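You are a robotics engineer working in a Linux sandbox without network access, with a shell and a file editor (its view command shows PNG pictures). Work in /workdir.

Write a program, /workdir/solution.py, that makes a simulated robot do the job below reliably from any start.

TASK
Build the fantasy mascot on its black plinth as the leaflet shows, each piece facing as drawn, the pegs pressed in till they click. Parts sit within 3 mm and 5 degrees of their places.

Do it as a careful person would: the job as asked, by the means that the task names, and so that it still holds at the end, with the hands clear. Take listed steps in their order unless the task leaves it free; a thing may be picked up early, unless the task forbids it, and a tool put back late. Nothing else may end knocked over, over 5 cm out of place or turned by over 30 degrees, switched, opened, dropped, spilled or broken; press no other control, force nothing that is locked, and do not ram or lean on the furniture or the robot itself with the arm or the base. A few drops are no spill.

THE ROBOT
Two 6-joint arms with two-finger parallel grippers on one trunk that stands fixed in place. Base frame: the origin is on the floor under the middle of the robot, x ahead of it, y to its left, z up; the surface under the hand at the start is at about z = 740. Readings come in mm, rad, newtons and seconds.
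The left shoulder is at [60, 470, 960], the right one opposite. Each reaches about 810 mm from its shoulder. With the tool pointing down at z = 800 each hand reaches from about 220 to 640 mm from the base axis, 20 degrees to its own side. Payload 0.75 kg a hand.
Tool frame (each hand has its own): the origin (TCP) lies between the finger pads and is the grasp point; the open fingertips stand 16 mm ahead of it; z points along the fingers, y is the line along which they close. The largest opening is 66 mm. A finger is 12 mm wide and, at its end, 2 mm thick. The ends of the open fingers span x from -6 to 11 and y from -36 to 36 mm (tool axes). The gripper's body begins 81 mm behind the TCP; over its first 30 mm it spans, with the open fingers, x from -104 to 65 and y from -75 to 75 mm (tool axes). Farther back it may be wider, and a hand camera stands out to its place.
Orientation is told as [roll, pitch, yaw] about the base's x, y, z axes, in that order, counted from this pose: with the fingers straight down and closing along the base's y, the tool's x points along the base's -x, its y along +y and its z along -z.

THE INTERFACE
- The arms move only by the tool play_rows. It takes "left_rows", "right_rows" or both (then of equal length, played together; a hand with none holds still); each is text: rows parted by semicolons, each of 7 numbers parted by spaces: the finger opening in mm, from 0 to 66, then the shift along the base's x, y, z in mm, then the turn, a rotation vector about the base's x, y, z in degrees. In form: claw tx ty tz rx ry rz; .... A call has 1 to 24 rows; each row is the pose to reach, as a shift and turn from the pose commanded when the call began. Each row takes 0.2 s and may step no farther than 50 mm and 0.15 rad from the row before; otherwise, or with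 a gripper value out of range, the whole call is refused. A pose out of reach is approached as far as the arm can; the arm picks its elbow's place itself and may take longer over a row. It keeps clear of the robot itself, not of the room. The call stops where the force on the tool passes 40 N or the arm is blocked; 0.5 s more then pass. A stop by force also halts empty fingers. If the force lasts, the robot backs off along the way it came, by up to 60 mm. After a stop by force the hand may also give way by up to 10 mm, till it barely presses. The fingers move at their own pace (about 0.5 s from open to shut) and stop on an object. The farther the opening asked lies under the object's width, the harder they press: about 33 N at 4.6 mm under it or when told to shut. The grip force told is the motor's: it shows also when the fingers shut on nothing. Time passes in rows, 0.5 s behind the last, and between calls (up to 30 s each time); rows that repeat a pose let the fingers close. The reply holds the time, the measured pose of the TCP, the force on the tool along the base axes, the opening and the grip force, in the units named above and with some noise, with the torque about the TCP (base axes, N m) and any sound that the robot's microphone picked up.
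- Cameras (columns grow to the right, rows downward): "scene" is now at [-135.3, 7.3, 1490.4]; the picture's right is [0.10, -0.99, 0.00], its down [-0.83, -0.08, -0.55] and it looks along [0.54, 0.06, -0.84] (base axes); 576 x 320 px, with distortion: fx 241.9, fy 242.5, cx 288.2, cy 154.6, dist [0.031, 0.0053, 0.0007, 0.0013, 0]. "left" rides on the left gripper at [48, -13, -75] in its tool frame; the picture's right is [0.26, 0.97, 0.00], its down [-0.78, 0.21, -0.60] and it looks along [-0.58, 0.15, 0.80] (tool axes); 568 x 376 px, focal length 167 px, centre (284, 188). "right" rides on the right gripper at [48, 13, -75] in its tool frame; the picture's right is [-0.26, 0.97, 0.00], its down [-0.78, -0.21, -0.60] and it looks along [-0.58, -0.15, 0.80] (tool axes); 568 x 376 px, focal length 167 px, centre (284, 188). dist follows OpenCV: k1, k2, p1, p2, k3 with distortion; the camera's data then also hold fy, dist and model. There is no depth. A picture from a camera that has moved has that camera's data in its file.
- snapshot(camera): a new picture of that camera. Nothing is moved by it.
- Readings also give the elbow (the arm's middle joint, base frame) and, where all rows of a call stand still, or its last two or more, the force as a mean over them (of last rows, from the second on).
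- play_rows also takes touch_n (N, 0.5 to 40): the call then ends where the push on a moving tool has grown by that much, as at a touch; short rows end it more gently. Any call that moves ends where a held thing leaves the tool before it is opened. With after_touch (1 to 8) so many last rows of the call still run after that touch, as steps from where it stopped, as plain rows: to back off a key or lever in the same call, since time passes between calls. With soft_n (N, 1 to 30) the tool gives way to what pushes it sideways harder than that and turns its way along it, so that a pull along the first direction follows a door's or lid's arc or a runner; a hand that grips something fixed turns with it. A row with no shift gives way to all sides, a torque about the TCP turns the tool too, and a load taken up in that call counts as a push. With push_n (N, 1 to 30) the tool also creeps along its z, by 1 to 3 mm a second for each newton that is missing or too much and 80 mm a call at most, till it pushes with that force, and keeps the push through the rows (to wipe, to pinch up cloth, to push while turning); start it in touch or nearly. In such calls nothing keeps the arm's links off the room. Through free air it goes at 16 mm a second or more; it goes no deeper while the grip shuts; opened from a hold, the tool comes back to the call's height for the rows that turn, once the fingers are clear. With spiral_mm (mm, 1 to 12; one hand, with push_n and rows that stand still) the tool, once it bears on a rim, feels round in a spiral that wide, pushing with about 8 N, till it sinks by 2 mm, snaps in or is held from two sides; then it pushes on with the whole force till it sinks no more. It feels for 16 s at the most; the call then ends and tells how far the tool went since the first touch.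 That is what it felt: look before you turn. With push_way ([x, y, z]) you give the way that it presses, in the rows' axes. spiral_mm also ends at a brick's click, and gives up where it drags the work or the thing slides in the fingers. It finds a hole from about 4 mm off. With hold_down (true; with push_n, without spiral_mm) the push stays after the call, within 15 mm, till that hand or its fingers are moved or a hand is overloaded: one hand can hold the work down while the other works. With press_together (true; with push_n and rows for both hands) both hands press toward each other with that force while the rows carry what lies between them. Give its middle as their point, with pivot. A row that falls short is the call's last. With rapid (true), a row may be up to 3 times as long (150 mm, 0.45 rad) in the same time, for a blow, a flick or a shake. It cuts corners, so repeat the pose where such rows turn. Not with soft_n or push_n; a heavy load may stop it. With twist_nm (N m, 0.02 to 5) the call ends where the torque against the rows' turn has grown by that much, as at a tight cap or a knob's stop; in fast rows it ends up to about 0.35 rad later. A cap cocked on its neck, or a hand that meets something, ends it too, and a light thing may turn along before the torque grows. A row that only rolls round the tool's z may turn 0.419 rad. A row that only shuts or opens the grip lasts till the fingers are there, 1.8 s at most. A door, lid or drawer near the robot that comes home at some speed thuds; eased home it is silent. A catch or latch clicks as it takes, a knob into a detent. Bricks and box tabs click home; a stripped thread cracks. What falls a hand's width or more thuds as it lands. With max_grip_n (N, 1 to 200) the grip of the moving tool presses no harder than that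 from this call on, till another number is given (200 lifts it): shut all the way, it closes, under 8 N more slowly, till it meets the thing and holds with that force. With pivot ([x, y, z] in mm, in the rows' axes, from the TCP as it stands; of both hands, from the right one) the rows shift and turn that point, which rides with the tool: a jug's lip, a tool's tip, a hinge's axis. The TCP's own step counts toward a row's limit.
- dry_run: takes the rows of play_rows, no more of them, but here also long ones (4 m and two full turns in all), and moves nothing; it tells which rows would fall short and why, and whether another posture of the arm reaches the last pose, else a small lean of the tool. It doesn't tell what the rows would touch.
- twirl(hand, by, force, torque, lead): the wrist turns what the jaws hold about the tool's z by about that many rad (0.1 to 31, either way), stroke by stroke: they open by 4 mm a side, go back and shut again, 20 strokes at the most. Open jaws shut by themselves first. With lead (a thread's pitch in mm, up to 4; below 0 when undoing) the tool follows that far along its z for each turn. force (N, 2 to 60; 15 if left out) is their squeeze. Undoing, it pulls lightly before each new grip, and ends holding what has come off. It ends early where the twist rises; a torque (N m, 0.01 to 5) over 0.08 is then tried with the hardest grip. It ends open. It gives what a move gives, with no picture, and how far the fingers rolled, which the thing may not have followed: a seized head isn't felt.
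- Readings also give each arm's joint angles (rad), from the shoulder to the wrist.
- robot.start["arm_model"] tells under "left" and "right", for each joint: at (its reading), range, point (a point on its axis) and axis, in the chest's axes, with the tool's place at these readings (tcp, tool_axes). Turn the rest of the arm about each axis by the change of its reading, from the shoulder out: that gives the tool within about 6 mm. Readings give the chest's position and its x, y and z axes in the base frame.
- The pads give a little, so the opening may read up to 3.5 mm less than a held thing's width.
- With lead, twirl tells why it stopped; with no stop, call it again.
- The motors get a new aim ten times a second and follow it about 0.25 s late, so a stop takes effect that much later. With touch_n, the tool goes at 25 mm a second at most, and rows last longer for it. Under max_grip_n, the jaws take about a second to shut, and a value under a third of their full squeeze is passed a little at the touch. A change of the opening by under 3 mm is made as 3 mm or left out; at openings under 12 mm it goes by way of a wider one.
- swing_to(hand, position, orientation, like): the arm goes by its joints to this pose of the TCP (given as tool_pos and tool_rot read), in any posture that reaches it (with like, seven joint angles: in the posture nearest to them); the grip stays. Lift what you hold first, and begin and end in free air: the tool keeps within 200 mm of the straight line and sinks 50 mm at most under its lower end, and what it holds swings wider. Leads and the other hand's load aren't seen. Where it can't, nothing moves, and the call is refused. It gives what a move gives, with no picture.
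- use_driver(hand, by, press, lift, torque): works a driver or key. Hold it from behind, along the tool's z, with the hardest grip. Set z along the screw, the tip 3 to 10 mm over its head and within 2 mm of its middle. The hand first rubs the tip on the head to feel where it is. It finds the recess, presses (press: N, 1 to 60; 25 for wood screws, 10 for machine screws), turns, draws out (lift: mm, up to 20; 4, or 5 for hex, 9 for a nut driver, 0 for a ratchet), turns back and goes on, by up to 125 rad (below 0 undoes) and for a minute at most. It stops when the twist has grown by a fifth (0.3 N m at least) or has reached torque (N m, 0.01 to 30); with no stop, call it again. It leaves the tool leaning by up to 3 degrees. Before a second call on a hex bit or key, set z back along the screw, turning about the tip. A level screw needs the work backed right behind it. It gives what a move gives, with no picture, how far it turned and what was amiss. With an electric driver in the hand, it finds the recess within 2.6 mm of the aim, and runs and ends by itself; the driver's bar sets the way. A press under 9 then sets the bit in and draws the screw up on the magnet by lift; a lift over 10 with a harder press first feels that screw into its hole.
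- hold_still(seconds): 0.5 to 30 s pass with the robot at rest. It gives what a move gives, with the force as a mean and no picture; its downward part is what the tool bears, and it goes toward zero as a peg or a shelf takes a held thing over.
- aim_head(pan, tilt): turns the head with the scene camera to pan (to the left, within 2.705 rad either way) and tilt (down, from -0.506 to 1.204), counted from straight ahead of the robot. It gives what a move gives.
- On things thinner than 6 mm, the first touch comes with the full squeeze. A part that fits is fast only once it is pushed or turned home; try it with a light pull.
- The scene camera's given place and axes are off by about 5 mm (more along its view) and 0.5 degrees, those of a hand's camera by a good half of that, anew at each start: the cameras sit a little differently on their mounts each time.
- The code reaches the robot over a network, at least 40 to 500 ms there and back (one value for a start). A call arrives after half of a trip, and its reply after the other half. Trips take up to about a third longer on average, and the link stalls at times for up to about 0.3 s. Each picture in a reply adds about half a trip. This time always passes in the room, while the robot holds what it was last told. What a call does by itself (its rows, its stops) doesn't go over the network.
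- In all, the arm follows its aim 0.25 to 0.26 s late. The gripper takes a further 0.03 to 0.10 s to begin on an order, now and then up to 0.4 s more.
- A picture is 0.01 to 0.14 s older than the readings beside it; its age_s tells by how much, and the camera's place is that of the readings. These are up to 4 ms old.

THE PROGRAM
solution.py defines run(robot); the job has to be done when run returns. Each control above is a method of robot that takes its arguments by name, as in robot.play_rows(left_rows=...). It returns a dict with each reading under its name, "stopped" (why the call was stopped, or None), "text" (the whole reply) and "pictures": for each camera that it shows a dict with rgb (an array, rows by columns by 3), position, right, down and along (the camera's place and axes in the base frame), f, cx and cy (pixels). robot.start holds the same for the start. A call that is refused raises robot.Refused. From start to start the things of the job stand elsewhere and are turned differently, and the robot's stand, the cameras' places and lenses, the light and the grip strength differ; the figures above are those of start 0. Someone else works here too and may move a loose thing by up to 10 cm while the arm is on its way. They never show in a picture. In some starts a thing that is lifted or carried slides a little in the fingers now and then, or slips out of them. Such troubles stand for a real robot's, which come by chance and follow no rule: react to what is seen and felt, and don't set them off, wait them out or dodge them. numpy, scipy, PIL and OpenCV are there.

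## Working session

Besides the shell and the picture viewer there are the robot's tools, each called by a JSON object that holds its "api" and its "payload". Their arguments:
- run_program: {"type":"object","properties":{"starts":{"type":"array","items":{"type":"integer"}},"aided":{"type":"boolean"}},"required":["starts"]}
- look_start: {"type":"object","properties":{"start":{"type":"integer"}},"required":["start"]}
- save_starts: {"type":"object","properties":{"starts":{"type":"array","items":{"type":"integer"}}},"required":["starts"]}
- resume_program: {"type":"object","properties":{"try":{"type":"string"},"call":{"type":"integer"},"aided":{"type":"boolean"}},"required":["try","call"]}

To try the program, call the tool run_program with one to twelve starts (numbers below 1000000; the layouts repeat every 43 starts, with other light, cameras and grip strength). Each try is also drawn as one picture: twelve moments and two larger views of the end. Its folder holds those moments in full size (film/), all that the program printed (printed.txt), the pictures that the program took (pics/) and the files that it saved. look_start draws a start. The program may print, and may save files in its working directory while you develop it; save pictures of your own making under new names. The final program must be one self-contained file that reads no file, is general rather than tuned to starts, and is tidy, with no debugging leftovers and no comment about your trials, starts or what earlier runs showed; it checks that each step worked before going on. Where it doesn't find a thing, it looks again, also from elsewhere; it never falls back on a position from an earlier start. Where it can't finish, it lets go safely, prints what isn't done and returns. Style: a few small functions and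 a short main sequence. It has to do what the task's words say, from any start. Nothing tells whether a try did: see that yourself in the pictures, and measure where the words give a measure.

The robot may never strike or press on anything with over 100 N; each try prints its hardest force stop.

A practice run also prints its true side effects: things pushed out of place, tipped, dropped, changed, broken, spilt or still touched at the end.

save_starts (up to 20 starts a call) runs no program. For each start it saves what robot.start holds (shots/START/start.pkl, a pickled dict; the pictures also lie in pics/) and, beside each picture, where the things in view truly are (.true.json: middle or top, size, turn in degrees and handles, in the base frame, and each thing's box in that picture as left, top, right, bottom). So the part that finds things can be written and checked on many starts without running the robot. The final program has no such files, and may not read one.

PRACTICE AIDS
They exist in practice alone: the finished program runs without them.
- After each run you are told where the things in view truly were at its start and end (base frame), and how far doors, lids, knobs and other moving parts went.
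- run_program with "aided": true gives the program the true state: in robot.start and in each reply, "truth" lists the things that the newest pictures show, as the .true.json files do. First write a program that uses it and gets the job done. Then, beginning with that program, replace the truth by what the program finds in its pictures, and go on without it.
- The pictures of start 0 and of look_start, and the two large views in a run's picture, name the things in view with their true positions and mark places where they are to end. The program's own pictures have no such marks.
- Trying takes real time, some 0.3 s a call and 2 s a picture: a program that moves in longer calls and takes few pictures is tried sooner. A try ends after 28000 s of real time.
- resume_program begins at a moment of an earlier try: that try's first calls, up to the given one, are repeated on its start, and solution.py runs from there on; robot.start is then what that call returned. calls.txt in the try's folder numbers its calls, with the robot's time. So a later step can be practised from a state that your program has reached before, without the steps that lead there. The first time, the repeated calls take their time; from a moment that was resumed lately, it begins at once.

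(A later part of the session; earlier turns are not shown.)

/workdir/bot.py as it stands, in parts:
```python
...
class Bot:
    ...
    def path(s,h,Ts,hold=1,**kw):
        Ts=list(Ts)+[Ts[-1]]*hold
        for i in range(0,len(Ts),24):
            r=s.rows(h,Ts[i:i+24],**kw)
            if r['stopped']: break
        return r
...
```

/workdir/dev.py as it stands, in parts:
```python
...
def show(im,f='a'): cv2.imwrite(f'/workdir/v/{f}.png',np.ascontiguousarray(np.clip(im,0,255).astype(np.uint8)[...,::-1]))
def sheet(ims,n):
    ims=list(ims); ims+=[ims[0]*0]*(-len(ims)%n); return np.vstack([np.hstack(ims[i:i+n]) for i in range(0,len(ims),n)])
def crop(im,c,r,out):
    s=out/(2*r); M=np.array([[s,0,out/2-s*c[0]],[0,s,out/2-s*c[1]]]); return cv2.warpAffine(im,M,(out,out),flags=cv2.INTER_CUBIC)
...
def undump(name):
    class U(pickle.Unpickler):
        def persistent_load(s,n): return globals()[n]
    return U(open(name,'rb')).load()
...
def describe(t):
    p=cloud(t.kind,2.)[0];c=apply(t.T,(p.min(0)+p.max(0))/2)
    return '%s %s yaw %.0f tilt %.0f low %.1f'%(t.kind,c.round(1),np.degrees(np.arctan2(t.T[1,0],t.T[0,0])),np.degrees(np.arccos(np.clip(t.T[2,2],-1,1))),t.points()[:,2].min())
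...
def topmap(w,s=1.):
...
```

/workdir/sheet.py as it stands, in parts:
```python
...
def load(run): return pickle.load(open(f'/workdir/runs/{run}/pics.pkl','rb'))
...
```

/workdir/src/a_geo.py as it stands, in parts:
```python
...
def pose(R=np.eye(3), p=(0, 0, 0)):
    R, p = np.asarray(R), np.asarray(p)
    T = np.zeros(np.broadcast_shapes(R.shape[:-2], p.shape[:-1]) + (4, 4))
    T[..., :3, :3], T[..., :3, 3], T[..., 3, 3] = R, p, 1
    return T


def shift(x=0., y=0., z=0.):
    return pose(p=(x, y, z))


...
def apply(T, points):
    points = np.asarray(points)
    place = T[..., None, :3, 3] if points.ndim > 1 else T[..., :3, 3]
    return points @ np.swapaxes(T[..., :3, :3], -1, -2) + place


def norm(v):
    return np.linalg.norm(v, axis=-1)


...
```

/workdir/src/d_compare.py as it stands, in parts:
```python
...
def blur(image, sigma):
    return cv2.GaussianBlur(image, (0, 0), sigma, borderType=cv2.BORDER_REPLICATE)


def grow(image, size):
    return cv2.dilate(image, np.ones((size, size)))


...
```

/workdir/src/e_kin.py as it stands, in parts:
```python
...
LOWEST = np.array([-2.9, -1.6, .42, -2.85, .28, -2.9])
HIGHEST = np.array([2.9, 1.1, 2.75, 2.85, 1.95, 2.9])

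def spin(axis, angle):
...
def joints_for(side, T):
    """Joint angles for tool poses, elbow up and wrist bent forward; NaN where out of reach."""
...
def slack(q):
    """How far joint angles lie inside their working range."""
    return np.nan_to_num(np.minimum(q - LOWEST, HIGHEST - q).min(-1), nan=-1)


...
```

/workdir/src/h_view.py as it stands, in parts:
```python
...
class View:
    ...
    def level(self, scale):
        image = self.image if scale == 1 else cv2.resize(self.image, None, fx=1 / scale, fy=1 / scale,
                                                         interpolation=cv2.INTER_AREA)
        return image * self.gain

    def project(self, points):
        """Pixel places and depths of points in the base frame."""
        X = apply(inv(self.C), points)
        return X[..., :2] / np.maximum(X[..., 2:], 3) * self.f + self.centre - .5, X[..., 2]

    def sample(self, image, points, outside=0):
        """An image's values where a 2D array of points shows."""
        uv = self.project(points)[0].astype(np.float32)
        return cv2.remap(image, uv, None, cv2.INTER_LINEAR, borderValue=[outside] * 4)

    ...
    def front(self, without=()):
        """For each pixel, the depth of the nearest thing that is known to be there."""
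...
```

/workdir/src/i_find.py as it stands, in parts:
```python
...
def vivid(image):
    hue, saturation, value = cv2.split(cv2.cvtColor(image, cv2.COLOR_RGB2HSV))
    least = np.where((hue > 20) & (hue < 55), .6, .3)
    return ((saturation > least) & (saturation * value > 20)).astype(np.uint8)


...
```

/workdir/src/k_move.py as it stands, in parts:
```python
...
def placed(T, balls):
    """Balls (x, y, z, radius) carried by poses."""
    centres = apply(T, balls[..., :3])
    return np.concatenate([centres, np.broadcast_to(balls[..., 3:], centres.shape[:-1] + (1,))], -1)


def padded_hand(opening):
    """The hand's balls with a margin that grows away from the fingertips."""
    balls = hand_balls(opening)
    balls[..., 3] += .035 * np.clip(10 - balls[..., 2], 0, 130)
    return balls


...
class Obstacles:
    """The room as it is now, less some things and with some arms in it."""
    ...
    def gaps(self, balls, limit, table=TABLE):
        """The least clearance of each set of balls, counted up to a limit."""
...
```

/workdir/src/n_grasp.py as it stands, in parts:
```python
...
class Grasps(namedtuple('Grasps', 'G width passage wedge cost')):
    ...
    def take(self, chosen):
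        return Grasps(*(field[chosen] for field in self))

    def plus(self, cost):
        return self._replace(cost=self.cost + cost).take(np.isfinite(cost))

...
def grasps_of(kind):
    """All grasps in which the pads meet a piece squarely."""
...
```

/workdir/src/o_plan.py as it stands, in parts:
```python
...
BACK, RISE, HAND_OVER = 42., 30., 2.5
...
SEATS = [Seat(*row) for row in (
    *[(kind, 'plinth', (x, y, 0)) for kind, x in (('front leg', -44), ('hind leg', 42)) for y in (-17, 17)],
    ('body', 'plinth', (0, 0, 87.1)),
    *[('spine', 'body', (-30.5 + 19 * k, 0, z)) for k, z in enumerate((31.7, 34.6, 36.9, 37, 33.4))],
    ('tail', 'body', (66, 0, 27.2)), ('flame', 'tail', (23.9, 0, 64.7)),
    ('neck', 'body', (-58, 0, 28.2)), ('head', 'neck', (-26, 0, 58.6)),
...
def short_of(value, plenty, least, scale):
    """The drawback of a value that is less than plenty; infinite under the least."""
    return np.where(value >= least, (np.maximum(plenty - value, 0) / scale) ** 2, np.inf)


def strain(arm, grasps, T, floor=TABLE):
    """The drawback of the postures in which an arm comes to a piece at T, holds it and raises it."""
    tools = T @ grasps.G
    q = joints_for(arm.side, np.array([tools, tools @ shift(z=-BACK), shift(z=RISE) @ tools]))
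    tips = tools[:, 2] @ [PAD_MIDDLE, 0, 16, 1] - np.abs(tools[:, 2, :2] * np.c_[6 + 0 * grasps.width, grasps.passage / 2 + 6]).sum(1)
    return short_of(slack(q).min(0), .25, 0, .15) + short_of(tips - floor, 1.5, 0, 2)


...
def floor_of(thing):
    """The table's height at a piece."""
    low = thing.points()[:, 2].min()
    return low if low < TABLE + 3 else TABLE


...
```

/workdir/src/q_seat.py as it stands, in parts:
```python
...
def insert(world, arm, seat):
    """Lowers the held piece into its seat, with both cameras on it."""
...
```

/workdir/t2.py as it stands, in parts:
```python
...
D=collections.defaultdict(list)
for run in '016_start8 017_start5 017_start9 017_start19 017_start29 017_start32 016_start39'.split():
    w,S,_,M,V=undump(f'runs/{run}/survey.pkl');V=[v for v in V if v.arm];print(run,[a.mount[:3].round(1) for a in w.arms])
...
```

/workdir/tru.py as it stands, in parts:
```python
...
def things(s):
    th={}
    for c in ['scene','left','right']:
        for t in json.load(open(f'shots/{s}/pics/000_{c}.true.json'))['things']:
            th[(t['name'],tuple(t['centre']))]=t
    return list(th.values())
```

```bash
cd /workdir && cat > t.py <<'E'
from dev import *
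for run,kind,i in [('017_start9','flame',0),('017_start17','flame',0),('017_start17','left wing',0),('017_start29','hind leg',0),('017_start5','right horn',0),('017_start29','right ear',0)]:
    w=undump(f'runs/{run}/survey.pkl')[0];t=[t for t in w.things if t.kind==kind][i];print(run,describe(t),'axis',t.T[:3,2])
    g=grasps_of(kind);T=t.T;floor=floor_of(t)
    for arm in w.arms:
        tools=T@g.G
        q=joints_for(arm.side,np.array([tools,tools@shift(z=-BACK),shift(z=RISE)@tools]))
        tips = tools[:, 2] @ [PAD_MIDDLE, 0, 16, 1] - np.abs(tools[:, 2, :2] * np.c_[6 + 0 * g.width, g.passage / 2 + 6]).sum(1)-floor
        s=slack(q);ok=(s.min(0)>0)&(tools[:,2,2]<-.2)
        print(' ',arm.name,len(g.cost),'reach',ok.sum(),'tips',(tips>0).sum())
        for k in np.flatnonzero(ok)[np.argsort(-tips[ok])[:3]]: print('     tips %.1f'%tips[k],'z',tools[k,:3,2],'y',tools[k,:3,1],'at',apply(g.G[k],np.array([4,0,10])).round(0),'w %.0f p %.0f'%(g.width[k],g.passage[k]),q[0,k].round(2))
E
timeout 300 python3 t.py
```

```text
017_start9 flame [540.8  -5.9 744.6] yaw -108 tilt 93 low 737.2 axis [-0.947  0.315 -0.058]
  left 11262 reach 150 tips 2574
     tips -0.7 z [ 0.728 -0.178 -0.662] y [0.309 0.947 0.086] at [ 1.  2. 26.] w 27 p 29 [ 0.93  1.09  1.04 -1.08  0.57  1.39]
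     tips -0.7 z [ 0.728 -0.178 -0.662] y [-0.309 -0.947 -0.086] at [ 1.  2. 26.] w 27 p 29 [ 0.93  1.08  1.07 -1.12  0.56 -1.71]
     tips -1.1 z [ 0.665 -0.359 -0.655] y [ 0.33   0.928 -0.174] at [-0.  2.  6.] w 26 p 28 [ 0.84  1.07  1.08 -1.02  0.31  1.46]
  right 11262 reach 225 tips 2574
     tips -3.4 z [ 0.353  0.287 -0.891] y [-0.051 -0.944 -0.325] at [ 2.  3. 20.] w 27 p 27 [ 0.78  1.09  0.86 -0.07  0.72 -2.21]
     tips -3.8 z [ 0.33   0.312 -0.891] y [-0.041  0.947  0.317] at [ 5.  2. 24.] w 26 p 27 [ 0.76  1.09  0.85 -0.    0.72  0.78]
     tips -3.8 z [ 0.33   0.312 -0.891] y [ 0.041 -0.947 -0.317] at [ 5.  2. 24.] w 26 p 27 [ 0.77  1.07  0.9  -0.01  0.69 -2.35]
017_start17 flame [618.1  78.1 749.5] yaw -175 tilt 94 low 742.1 axis [-0.09   0.994 -0.063]
  left 11262 reach 128 tips 2580
     tips -0.4 z [ 0.354 -0.68  -0.642] y [0.907 0.417 0.057] at [ 4.  2. 26.] w 26 p 27 [ 0.48  1.07  1.08  1.15  0.5  -1.6 ]
     tips -0.4 z [ 0.354 -0.68  -0.642] y [-0.907 -0.417 -0.057] at [ 4.  2. 26.] w 26 p 27 [0.47 1.07 1.1  1.19 0.5  1.49]
     tips -2.0 z [ 0.354 -0.68  -0.642] y [-0.907 -0.417 -0.057] at [ 4.  0. 24.] w 27 p 28 [0.47 1.08 1.09 1.19 0.5  1.5 ]
  right 11262 reach 0 tips 2580
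017_start17 left wing [623.1 -75.8 745.8] yaw -31 tilt 75 low 741.9 axis [-0.522 -0.812  0.259]
  left 4352 reach 0 tips 846
  right 4352 reach 56 tips 846
     tips -4.1 z [ 0.377  0.176 -0.909] y [-0.84  -0.349 -0.416] at [ 50. -28.  90.] w 17 p 19 [ 0.55  1.06  0.9  -0.07  0.76 -1.37]
     tips -4.1 z [ 0.377  0.176 -0.909] y [0.84  0.349 0.416] at [ 50. -28.  90.] w 17 p 19 [ 0.54  1.06  0.91 -0.06  0.75  1.75]
     tips -7.6 z [ 0.263  0.409 -0.874] y [0.84  0.349 0.416] at [ 50. -30.  88.] w 19 p 20 [0.44 1.08 0.91 0.38 0.76 1.33]
017_start29 hind leg [611.9 154.7 750.1] yaw 129 tilt 88 low 740.0 axis [0.779 0.626 0.031]
  left 8754 reach 217 tips 2534
     tips -0.6 z [ 0.234 -0.244 -0.941] y [ 0.582 -0.74   0.337] at [ 0.  4. 32.] w 37 p 40 [ 0.48  1.02  0.94  0.14  0.86 -2.06]
     tips -0.6 z [ 0.234 -0.244 -0.941] y [-0.582  0.74  -0.337] at [ 0.  4. 32.] w 37 p 40 [0.47 1.04 0.91 0.15 0.88 1.07]
     tips -0.9 z [ 0.234 -0.244 -0.941] y [-0.582  0.74  -0.337] at [-1.  3. 37.] w 39 p 40 [0.46 1.05 0.88 0.15 0.89 1.06]
  right 8754 reach 0 tips 2534
017_start5 right horn [ 651.2 -238.3  745.4] yaw -28 tilt 84 low 738.5 axis [0.501 0.859 0.1  ]
  left 14130 reach 0 tips 2398
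  right 14130 reach 595 tips 2398
     tips 0.7 z [ 0.225  0.123 -0.966] y [ 0.877 -0.458  0.146] at [-2. -2.  9.] w 11 p 12 [0.34 1.09 0.81 0.05 0.99 2.35]
     tips -0.1 z [ 0.296  0.228 -0.928] y [-0.849  0.508 -0.146] at [-2. -3.  3.] w 12 p 12 [ 0.31  1.01  1.    0.18  0.78 -0.85]
     tips -0.1 z [ 0.296  0.228 -0.928] y [ 0.849 -0.508  0.146] at [-2. -3.  3.] w 12 p 12 [0.3  0.99 1.04 0.19 0.76 2.27]
017_start29 right ear [ 598.  -230.3  744.5] yaw 85 tilt 103 low 738.4 axis [-0.146  0.961 -0.233]
  left 3884 reach 0 tips 1026
  right 3884 reach 345 tips 1026
     tips 4.3 z [-0.091  0.274 -0.957] y [ 0.989  0.137 -0.055] at [  3.   0. -12.] w 6 p 8 [0.27 1.07 0.85 0.31 1.25 1.61]
     tips 4.3 z [-0.091  0.274 -0.957] y [-0.989 -0.137  0.055] at [  3.   0. -12.] w 6 p 8 [ 0.28  1.07  0.84  0.31  1.26 -1.51]
     tips 3.2 z [-0.118  0.511 -0.851] y [-0.989 -0.137  0.055] at [  2.   0. -13.] w 6 p 6 [ 0.2   1.08  0.89  0.59  1.25 -1.71]
```

```bash
cd /workdir && python3 -c "
import pickle
s=pickle.load(open('shots/0/start.pkl','rb'))
m=s['arm_model']['left']
for k,v in m.items():
    if isinstance(v,list) and isinstance(v[0],dict):
        for j in v: print(j)
    else: print(k,v)
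"; cat tru.py; python3 - <<'E'
import sys;sys.path.insert(0,'/workdir')
import json,glob
print(open('/workdir/shots/0/'+[f for f in __import__('os').listdir('/workdir/shots/0') if 'pics' in f][0]+'/000_scene.true.json').read()[:900])
E
```

```text
at [1.05872, 0.29077, 0.0, 1.20602, 0.00017, 1.66173, 1.05348]
range [[-3.05433, 3.05433], [-1.81514, 1.22173], [0.0, 0.0], [0.03491, 3.10669], [-3.05433, 3.05433], [-1.8326, 2.19911], [-3.05433, 3.05433]]
point [[60.0, 470.0, -48.0], [60.0, 470.0, 0.0], [60.0, 470.0, 0.0], [130.1, 345.3, 270.3], [227.9, 171.4, 285.1], [276.7, 84.5, 292.5], [275.8, 86.0, 187.8]]
axis [[0.0, 0.0, -1.0], [0.8717, 0.4901, 0.0], [0.0, 0.0, 0.0], [0.8717, 0.4901, 0.0], [-0.4887, 0.8693, -0.0739], [0.8717, 0.49, -0.0002], [0.0086, -0.0147, 0.9999]]
slides [False, False, False, False, False, False, False]
tcp [275.1, 87.4, 92.8]
tool_axes [[-1.0, 0.0043, 0.0078], [0.0045, 0.9999, 0.0147], [-0.0078, 0.0147, -0.9999]]
import json
def things(s):
    th={}
    for c in ['scene','left','right']:
        for t in json.load(open(f'shots/{s}/pics/000_{c}.true.json'))['things']:
            th[(t['name'],tuple(t['centre']))]=t
    return list(th.values())
{"time_s": 0.0, "things": [{"name": "mascot plinth", "centre": [465.0, -20.0, 751.0], "size": [210.0, 110.0, 22.0], "yaw": -90.0, "tilt": 0, "foot_top_z": [740.0, 762.0], "box": [279, 114, 336, 144]}, {"name": "mascot body", "centre": [329.0, 87.0, 773.0], "size": [170.0, 58.0, 66.0], "yaw": 78.0, "tilt": 0, "foot_top_z": [740.0, 806.0], "box": [252, 141, 299, 166]}, {"name": "front leg", "centre": [600.0, 235.0, 749.0], "size": [32.0, 18.0, 82.0], "yaw": -2.0, "tilt": 90, "foot_top_z": [738.0, 760.0], "box": [240, 96, 259, 102]}, {"name": "front leg", "centre": [289.0, 241.0, 749.0], "size": [32.0, 18.0, 82.0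], "yaw": 121.0, "tilt": 90, "foot_top_z": [738.0, 760.0], "box": [224, 153, 238, 172]}, {"name": "big hind leg", "centre": [445.0, 363.0, 750.0], "size": [43.0, 20.0, 82.0], "yaw": 91.0, "tilt": 89, "foot_top_z": [737.0, 762.0], "box": [204, 116, 216, 133]}, {"name": "big hind leg"
```

```bash
cd /workdir && python3 - <<'E'
from tru import *
import numpy as np
rows=[]
for s in range(43):
    for t in things(s):
        x,y,z=t['centre'];r=np.hypot(x-60,abs(y)-470)
        rows.append((r,s,t['name'],x,y,t['yaw'],t['tilt']))
rows.sort(reverse=True)
print(len(rows),[ (k,sum(r[0]>k and 'plinth' not in r[2] for r in rows)) for k in (560,600,620,640,660,680,700)])
for r in rows[:28]: print('%.0f'%r[0],r[1:])
print(sorted(set(r[2] for r in rows)))
print([ (round(r[0]),r[1]) for r in rows if 'plinth' in r[2]])
print([ (round(r[0]),r[1]) for r in rows if 'body' in r[2]][:8]);print([ (round(r[0]),r[1]) for r in rows if 'head' in r[2]][:8])
print(min(r[3] for r in rows),max(r[3] for r in rows),min(r[4] for r in rows),max(r[4] for r in rows), sorted(round(r[0]) for r in rows)[:10])
E
```

```text
688 [(560, np.int64(143)), (600, np.int64(93)), (620, np.int64(76)), (640, np.int64(49)), (660, np.int64(26)), (680, np.int64(15)), (700, np.int64(5))]
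744 (12, 'right wing', 646.0, 12.0, -129.0, 112)
717 (21, 'big hind leg', 609.0, -9.0, -137.0, 89)
716 (25, 'right wing', 677.0, -107.0, -37.0, 112)
715 (16, 'right wing', 634.0, 44.0, 113.0, 112)
705 (30, 'right wing', 717.0, -213.0, 176.0, 112)
697 (28, 'right wing', 598.0, -27.0, 164.0, 112)
696 (21, 'big hind leg', 661.0, 118.0, -43.0, 89)
686 (18, 'right wing', 716.0, -269.0, 116.0, 112)
686 (17, 'left wing', 621.0, -76.0, -32.0, 75)
684 (11, 'big hind leg', 589.0, 36.0, 97.0, 89)
684 (15, 'curved tail', 719.0, 287.0, -70.0, 93)
683 (42, 'front leg', 559.0, -4.0, -51.0, 90)
682 (12, 'ruffed neck', 705.0, 249.0, -32.0, 59)
682 (26, 'left wing', 684.0, -196.0, 34.0, 75)
681 (27, 'big hind leg', 575.0, 25.0, 166.0, 89)
679 (0, 'curved tail', 594.0, 50.0, 87.0, 93)
678 (16, 'big hind leg', 573.0, -27.0, 164.0, 89)
678 (13, 'front leg', 553.0, 5.0, -104.0, 90)
677 (24, 'big hind leg', 566.0, 20.0, -17.0, 89)
673 (29, 'ruffed neck', 606.0, 77.0, -54.0, 59)
670 (2, 'big hind leg', 561.0, -25.0, 73.0, 89)
669 (12, 'big hind leg', 713.0, 325.0, -4.0, 89)
668 (31, 'big hind leg', 546.0, -11.0, -105.0, 89)
667 (6, 'front leg', 568.0, 37.0, 161.0, 90)
663 (26, 'front leg', 597.0, 81.0, 143.0, 90)
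661 (15, 'ruffed neck', 600.0, 89.0, -158.0, 59)
658 (6, 'ruffed neck', 690.0, 279.0, 36.0, 59)
657 (21, 'curved tail', 645.0, 171.0, 170.0, 93)
['back spine', 'big hind leg', 'curved tail', 'front leg', 'left ear', 'left horn', 'left wing', 'mascot body', 'mascot head', 'mascot plinth', 'right wing', 'ruffed neck', 'tail flame']
[(655, 25), (640, 32), (640, 12), (636, 18), (631, 5), (628, 7), (617, 23), (605, 28), (605, 0), (604, 19), (602, 34), (598, 27), (598, 16), (598, 15), (598, 1), (587, 11), (586, 31), (579, 13), (576, 14), (573, 36), (573, 20), (569, 21), (569, 6), (568, 17), (568, 29), (562, 26), (560, 2), (557, 9), (549, 42), (544, 39), (535, 35), (535, 22), (535, 4), (534, 24), (531, 30), (527, 41), (527, 3), (521, 40), (499, 10), (497, 8), (490, 37), (480, 33), (463, 38)]
[(482, 42), (468, 0), (452, 21), (450, 12), (446, 6), (443, 28), (439, 13), (424, 29)]
[(461, 12), (446, 11), (434, 25), (421, 16), (412, 40), (397, 26), (384, 30), (380, 29)]
211.0 719.0 -579.0 605.0 [175, 201, 217, 224, 226, 227, 229, 230, 231, 231]
```

```bash
cd /workdir && sed -i 's/HIGHEST = np.array(\[2.9, 1.1, 2.75/HIGHEST = np.array([2.9, 1.18, 2.75/' src/e_kin.py && python3 - <<'E'
p='/workdir/src/o_plan.py';s=open(p).read()
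s=s.replace("short_of(tips - floor, 1.5, 0, 2)","short_of(tips - floor, 1.5, -3, 1.5)")
open(p,'w').write(s)
E
cat > t.py <<'E'
from dev import *
ims=[]
for run,kind,i in [('017_start9','flame',0),('017_start17','flame',0),('017_start17','left wing',0),('017_start29','hind leg',0),('017_start5','right horn',0),('017_start5','left horn',0),('017_start29','right ear',0),('017_start9','right wing',0),('017_start17','tail',0),('017_start19','tail',0)]:
    w=undump(f'runs/{run}/survey.pkl')[0];t=[t for t in w.things if t.kind==kind][i];print(run,describe(t))
    m=topmap(w,1.5);c=t.middle;ims.append(crop(m,((650-c[1])*1.5,(720-c[0])*1.5),120,240))
    order=[s.kind for s in SEATS]
    w.things=[w.plinth]+[x for x in w.things[1:] if order.index(x.kind)>=order.index(kind)]
    ob=Obstacles(w,[t]);floor=floor_of(t)
    for arm in w.arms:
        g=grasps_of(kind);g=g.plus(strain(arm,g,t.T,floor))
        if not len(g.cost): continue
        g=g.take(np.argsort(g.cost)[:1500]);tools=t.T@g.G;lane=tools@pose(p=np.outer([0,-12,-BACK],UP))[:,None]
        gap=ob.gaps(placed(lane,padded_hand(np.clip(g.passage+6,12,66))),5,floor-7).min(0);c=g.cost+(np.maximum(3-gap,0)/2)**2
        for k in np.argsort(c)[:2]:
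            b=placed(tools[k],padded_hand(max(g.passage[k]+6,12)));j=ob.gaps(b[:,None],5,floor-7).argmin()
            print('   ',arm.name,len(g.cost),'cost %.1f gap %.1f'%(g.cost[k],gap[k]),'z',tools[k,:3,2].round(2),'y',tools[k,:3,1].round(2),'at',apply(g.G[k],np.array([4,0,10])).round(0),'w %.0f'%g.width[k],'ball',b[j].round(0))
show(sheet(ims,5))
E
timeout 500 python3 t.py
```

```text
017_start9 flame [540.8  -5.9 744.6] yaw -108 tilt 93 low 737.2
    left 79 cost 3.6 gap 2.3 z [ 0.47 -0.32 -0.82] y [-0.33 -0.93  0.17] at [-1.  3.  6.] w 26 ball [436.  51. 785.  23.]
    left 79 cost 4.0 gap 5.0 z [ 0.47 -0.32 -0.82] y [ 0.33  0.93 -0.17] at [-1.  3.  6.] w 26 ball [571.   5. 744.   1.]
    right 20 cost 5.1 gap 5.0 z [ 0.57  0.06 -0.82] y [-0.02  1.    0.06] at [ 4.  3. 25.] w 26 ball [545.  10. 747.   1.]
    right 20 cost 8.7 gap 5.0 z [ 0.57  0.06 -0.82] y [-0.02  1.    0.06] at [ 4.  0. 24.] w 27 ball [547.  10. 745.   1.]
017_start17 flame [618.1  78.1 749.5] yaw -175 tilt 94 low 742.1
    left 28 cost 4.7 gap 5.0 z [ 0.28 -0.5  -0.82] y [0.91 0.42 0.06] at [ 4.  3. 25.] w 26 ball [634.  80. 752.   1.]
    left 28 cost 4.7 gap 5.0 z [ 0.24 -0.52 -0.82] y [0.94 0.33 0.07] at [ 2.  3. 21.] w 27 ball [637.  74. 752.   1.]
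017_start17 left wing [623.1 -75.8 745.8] yaw -31 tilt 75 low 741.9
    right 4 cost 8.3 gap -2.7 z [ 0.31  0.69 -0.66] y [-0.94  0.33 -0.1 ] at [ 1. -4. 22.] w 46 ball [571. -65. 765.   8.]
    right 4 cost 9.7 gap -5.2 z [ 0.29  0.7  -0.65] y [-0.95  0.3  -0.1 ] at [ 2. -6. 29.] w 50 ball [568. -73. 764.   8.]
017_start29 hind leg [611.9 154.7 750.1] yaw 129 tilt 88 low 740.0
    left 39 cost 5.1 gap 3.9 z [ 0.25 -0.23 -0.94] y [ 0.63 -0.7   0.34] at [-1.  3. 48.] w 40 ball [646. 153. 757.   1.]
    left 39 cost 3.8 gap 0.7 z [ 0.49  0.22 -0.84] y [-0.51  0.86 -0.08] at [-1.  3. 40.] w 41 ball [586. 183. 769.   6.]
017_start5 right horn [ 651.2 -238.3  745.4] yaw -28 tilt 84 low 738.5
    right 96 cost 5.7 gap -3.6 z [ 0.2   0.61 -0.76] y [-0.9   0.43  0.11] at [-1. -1. 13.] w 11 ball [ 636. -255.  760.    5.]
    right 96 cost 3.9 gap -5.6 z [ 0.13  0.45 -0.88] y [ 0.88 -0.47 -0.11] at [-1. -2.  8.] w 11 ball [ 606. -282.  840.   30.]
017_start5 left horn [ 409.1 -222.4  742.1] yaw 163 tilt 99 low 737.1
    right 532 cost 7.0 gap -6.1 z [ 0.7   0.15 -0.7 ] y [-0.69 -0.15 -0.71] at [ -3. -10.  35.] w 8 ball [ 411. -241.  749.    1.]
    right 532 cost 7.0 gap -6.1 z [ 0.7   0.15 -0.7 ] y [0.69 0.15 0.71] at [ -3. -10.  35.] w 8 ball [ 411. -242.  749.    1.]
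017_start29 right ear [ 598.  -230.3  744.5] yaw 85 tilt 103 low 738.4
    right 160 cost 3.6 gap -4.4 z [-0.14  0.71 -0.69] y [-0.99 -0.14  0.06] at [  2.   0. -13.] w 6 ball [ 583. -275.  760.    5.]
    right 160 cost 3.6 gap -4.5 z [-0.14  0.71 -0.69] y [-0.99 -0.14  0.06] at [  2.   0. -11.] w 6 ball [ 582. -279.  764.    6.]
017_start9 right wing [ 572.9 -313.8  746.3] yaw 149 tilt 112 low 739.0
    right 341 cost 1.6 gap -4.3 z [-0.18 -0.33 -0.93] y [ 0.86 -0.51  0.01] at [  0.   3. -10.] w 7 ball [ 551. -363.  758.    3.]
    right 341 cost 1.5 gap -5.3 z [-0.18 -0.33 -0.93] y [ 0.86 -0.51  0.01] at [  0.   3. -12.] w 7 ball [ 550. -365.  759.    3.]
017_start17 tail [589.6 333.1 750.2] yaw -19 tilt 95 low 741.1
    left 618 cost 4.3 gap -1.8 z [-0.24 -0.31 -0.92] y [-0.94 -0.15  0.3 ] at [20.  2. 33.] w 17 ball [580. 333. 765.   4.]
    left 618 cost 1.5 gap -3.0 z [-0.06 -0.65 -0.75] y [ 0.93 -0.32  0.2 ] at [ -0.   2. -14.] w 8 ball [580. 391. 761.   5.]
017_start19 tail [535.9 319.  745.3] yaw -3 tilt 94 low 736.5
    left 767 cost 1.2 gap -2.0 z [-0.03  0.07 -1.  ] y [ 1.   -0.03 -0.03] at [25.  3. 57.] w 16 ball [530. 296. 758.   4.]
    left 767 cost 1.2 gap -2.1 z [-0.03  0.07 -1.  ] y [-1.    0.03  0.03] at [25.  3. 57.] w 16 ball [530. 292. 757.   4.]
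```

View /workdir/v/a.png

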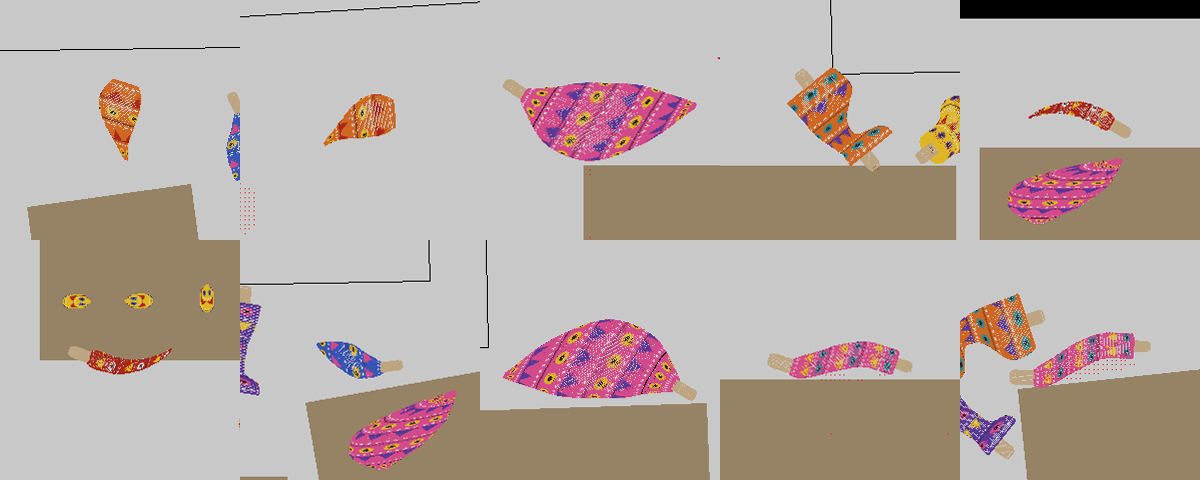

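```bash
cd /workdir && cat > t.py <<'E'
from dev import *
for run in '016_start8 016_start39 017_start5 017_start9 017_start17 017_start19 017_start29 017_start32'.split():
    w=undump(f'runs/{run}/survey.pkl')[0]
    print(run,[(r.mean(0)[:2].round(),norm(r[1]-r[0]).round(),norm(r[2]-r[1]).round()) for r in w.racks])
D=undump('runs/017_start5/survey.pkl');w=D[0];V=D[4]
ims=[]
for p in ([409,-222,750],[640,-238,750]):
  d=[norm(v.C[:3,3]-p)+1000*(not(0<v.project(np.array(p,float))[0][0]<568 and 0<v.project(np.array(p,float))[0][1]<250)) for v in V]
  for i in np.argsort(d)[:3]:
    v=V[i];c=v.project(np.array(p,float))[0];im=crop(v.image,c+.5,90,450)
    for r in w.racks:
        for k in range(4):
            u=(v.project(np.linspace(r[k],r[k-1],60))[0]-c)*2.5+225
            for x in u: cv2.circle(im,tuple(x.round().astype(int)),1,(255,0,0),-1)
    ims.append(im)
show(sheet(ims,3))
E
timeout 500 python3 t.py
```

```text
016_start8 [(array([405., 175.]), np.float64(139.0), np.float64(207.0)), (array([ 376., -343.]), np.float64(219.0), np.float64(225.0))]
016_start39 [(array([404., 232.]), np.float64(139.0), np.float64(209.0)), (array([ 362., -285.]), np.float64(226.0), np.float64(220.0))]
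017_start5 [(array([542., 286.]), np.float64(212.0), np.float64(144.0)), (array([ 520., -281.]), np.float64(222.0), np.float64(228.0))]
017_start9 [(array([428., 238.]), np.float64(138.0), np.float64(206.0)), (array([ 440., -272.]), np.float64(222.0), np.float64(218.0))]
017_start17 [(array([506., 336.]), np.float64(216.0), np.float64(144.0)), (array([ 471., -181.]), np.float64(226.0), np.float64(222.0))]
017_start19 [(array([459., 249.]), np.float64(211.0), np.float64(139.0)), (array([ 428., -276.]), np.float64(216.0), np.float64(224.0))]
017_start29 [(array([506., 183.]), np.float64(210.0), np.float64(148.0)), (array([ 480., -324.]), np.float64(226.0), np.float64(219.0))]
017_start32 [(array([498., 287.]), np.float64(136.0), np.float64(210.0)), (array([ 474., -241.]), np.float64(210.0), np.float64(221.0))]
```

View /workdir/v/a.png

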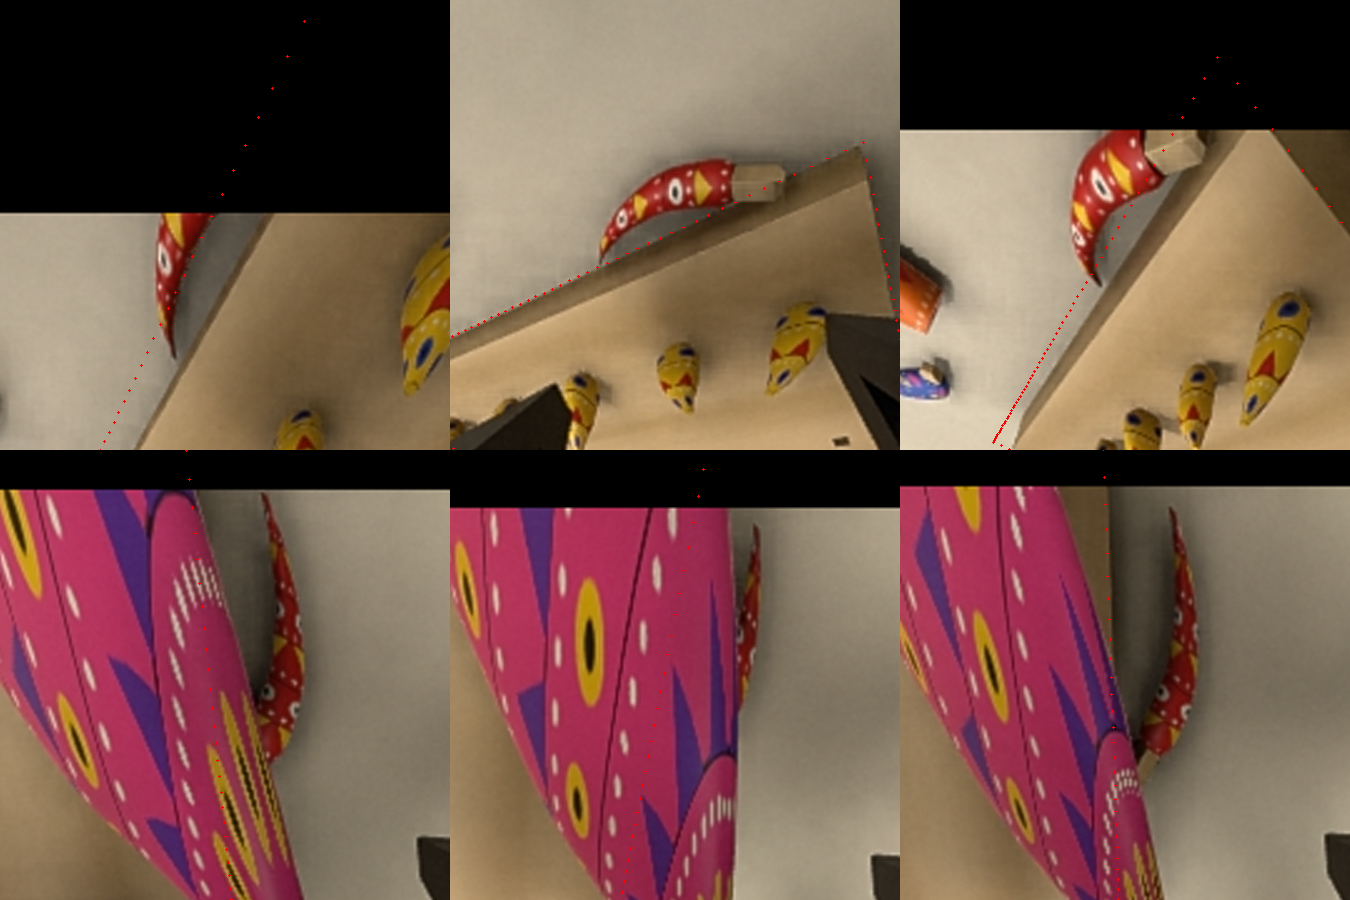

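```bash
cd /workdir && cat > t.py <<'E'
from dev import *
def trim_rack(views, images, corners):
    """Moves the sides of a rack's outline to where the wood ends in the pictures."""
    middle, side = corners.mean(0), corners[1] - corners[0]
    R = spin(2, np.arctan2(side[1], side[0]) + np.arange(-.05, .051, .005)[:, None] + np.arange(4) * np.pi / 2)
    halves = np.abs((corners[0] - middle) @ R[10, 0])[[0, 1, 0, 1]] / 1
    outward = halves[:, None] + np.arange(-18, 8.)
    local = np.stack(np.broadcast_arrays(outward[..., None], np.roll(halves, 1)[:, None, None] * np.linspace(-.85, .85, 16), 0), -1)
    points = middle + np.einsum('tsij,soaj->tsoai', R, local)
    votes = 0
    for view, image in zip(views, images):
        facing = (view.C[:3, 3] - middle) @ R[10, :, :, 0].T > halves
        spots = points - np.outer(facing, (DECK - TABLE) * UP)[:, None, None]
        seen = view.sample(image, spots.reshape(-1, 16, 3)).reshape(*spots.shape[:-1], 2)
        depth = view.project(spots[:, :, :1])[1]
        free = (seen[:, :, 2:, :, 1] * seen[:, :, :-2, :, 1] > .9) & (depth > 50)
        votes += ((seen[:, :, :-2, :, 0] - seen[:, :, 2:, :, 0]) * free).sum(-1)
    best = votes.max(2).sum(1).argmax()
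    a, b, c, d = outward[range(4), votes[best].argmax(1) + 1]
    print('   turn',best-10,np.array([a,b,c,d])-halves,'size',a+c,b+d,votes[best].max(1).round(1))
    return middle + np.array([[a, b, 0], [-c, b, 0], [-c, -d, 0], [a, -d, 0]]) @ R[best, 0].T
for run in '016_start8 016_start39 017_start5 017_start9 017_start17 017_start19 017_start29 017_start32'.split():
    D=undump(f'runs/{run}/survey.pkl');w=D[0];V=D[2];print(run,len(V));R=w.racks;w.racks=[];things=w.things;w.things=things[:1]
    images=[]
    for view in V:
        image = blur(view.level(1), .7)
        free = (view.front(view.world.things) > 100) & (grow(vivid(image), 3) == 0)
        images.append(np.dstack([(image[...,0]-image[...,2])/(image.sum(2)+20),free]).astype(np.float32))
    for r in R: trim_rack(V,images,r)
E
timeout 500 python3 t.py
```

```text
016_start8 28
   turn 1 [1. 0. 1. 4.] size 141.23524753698968 211.2578375804816 [5.2 3.6 2.7 3. ]
   turn 0 [ 2.  0.  0. -2.] size 220.5057725922866 223.35113721710857 [2.4 3.6 3.2 5.6]
016_start39 28
   turn 0 [1. 1. 1. 1.] size 140.52966930133445 211.42873212877407 [4.3 5.2 4.2 4.3]
   turn -3 [-2. -1. -3.  1.] size 221.0 220.0 [4.1 2.5 2.7 4.3]
017_start5 28
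   turn 2 [ 1. -6. -4.  0.] size 209.0291000845179 138.4763199587534 [4.4 8.9 4.6 2.7]
   turn 0 [  0. -10.   2.   1.] size 224.0 219.0 [6.9 5.2 5.  2.3]
017_start9 28
   turn 2 [-1.  2.  2.  4.] size 138.76338625227987 212.48171978848728 [5.  3.7 3.6 2.7]
   turn 0 [-1.  1.  2. -1.] size 223.47321801133697 218.35816481155106 [6.  4.6 4.9 1.4]
017_start17 28
   turn 1 [-1. -3. -3.  0.] size 212.0 141.0 [3.9 6.1 5.8 1.9]
   turn 1 [-6.  1.  0. -1.] size 219.9999923706055 221.99999999999997 [4.9 5.2 3.4 2.8]
017_start19 28
   turn 0 [-3. -1.  1.  1.] size 208.68355397320607 138.7912894220412 [2.9 3.9 3.5 1.5]
   turn -1 [2. 0. 2. 1.] size 219.9999465942383 224.99999999999997 [4.3 5.3 4.1 4.9]
017_start29 28
   turn 0 [ 2. -2. -1. -3.] size 211.0 143.0 [2.7 4.8 3.5 2.1]
   turn -2 [-3.  1.  0. -2.] size 223.1457212063977 218.31689781748253 [8.5 6.7 3.6 2. ]
017_start32 28
   turn 0 [1. 1. 2. 1.] size 139.00000000000003 211.99999999999997 [5.8 5.1 2.1 2. ]
   turn 1 [3. 3. 3. 2.] size 216.31718972773606 225.99213087493536 [4.4 1.9 2.6 4.5]
```

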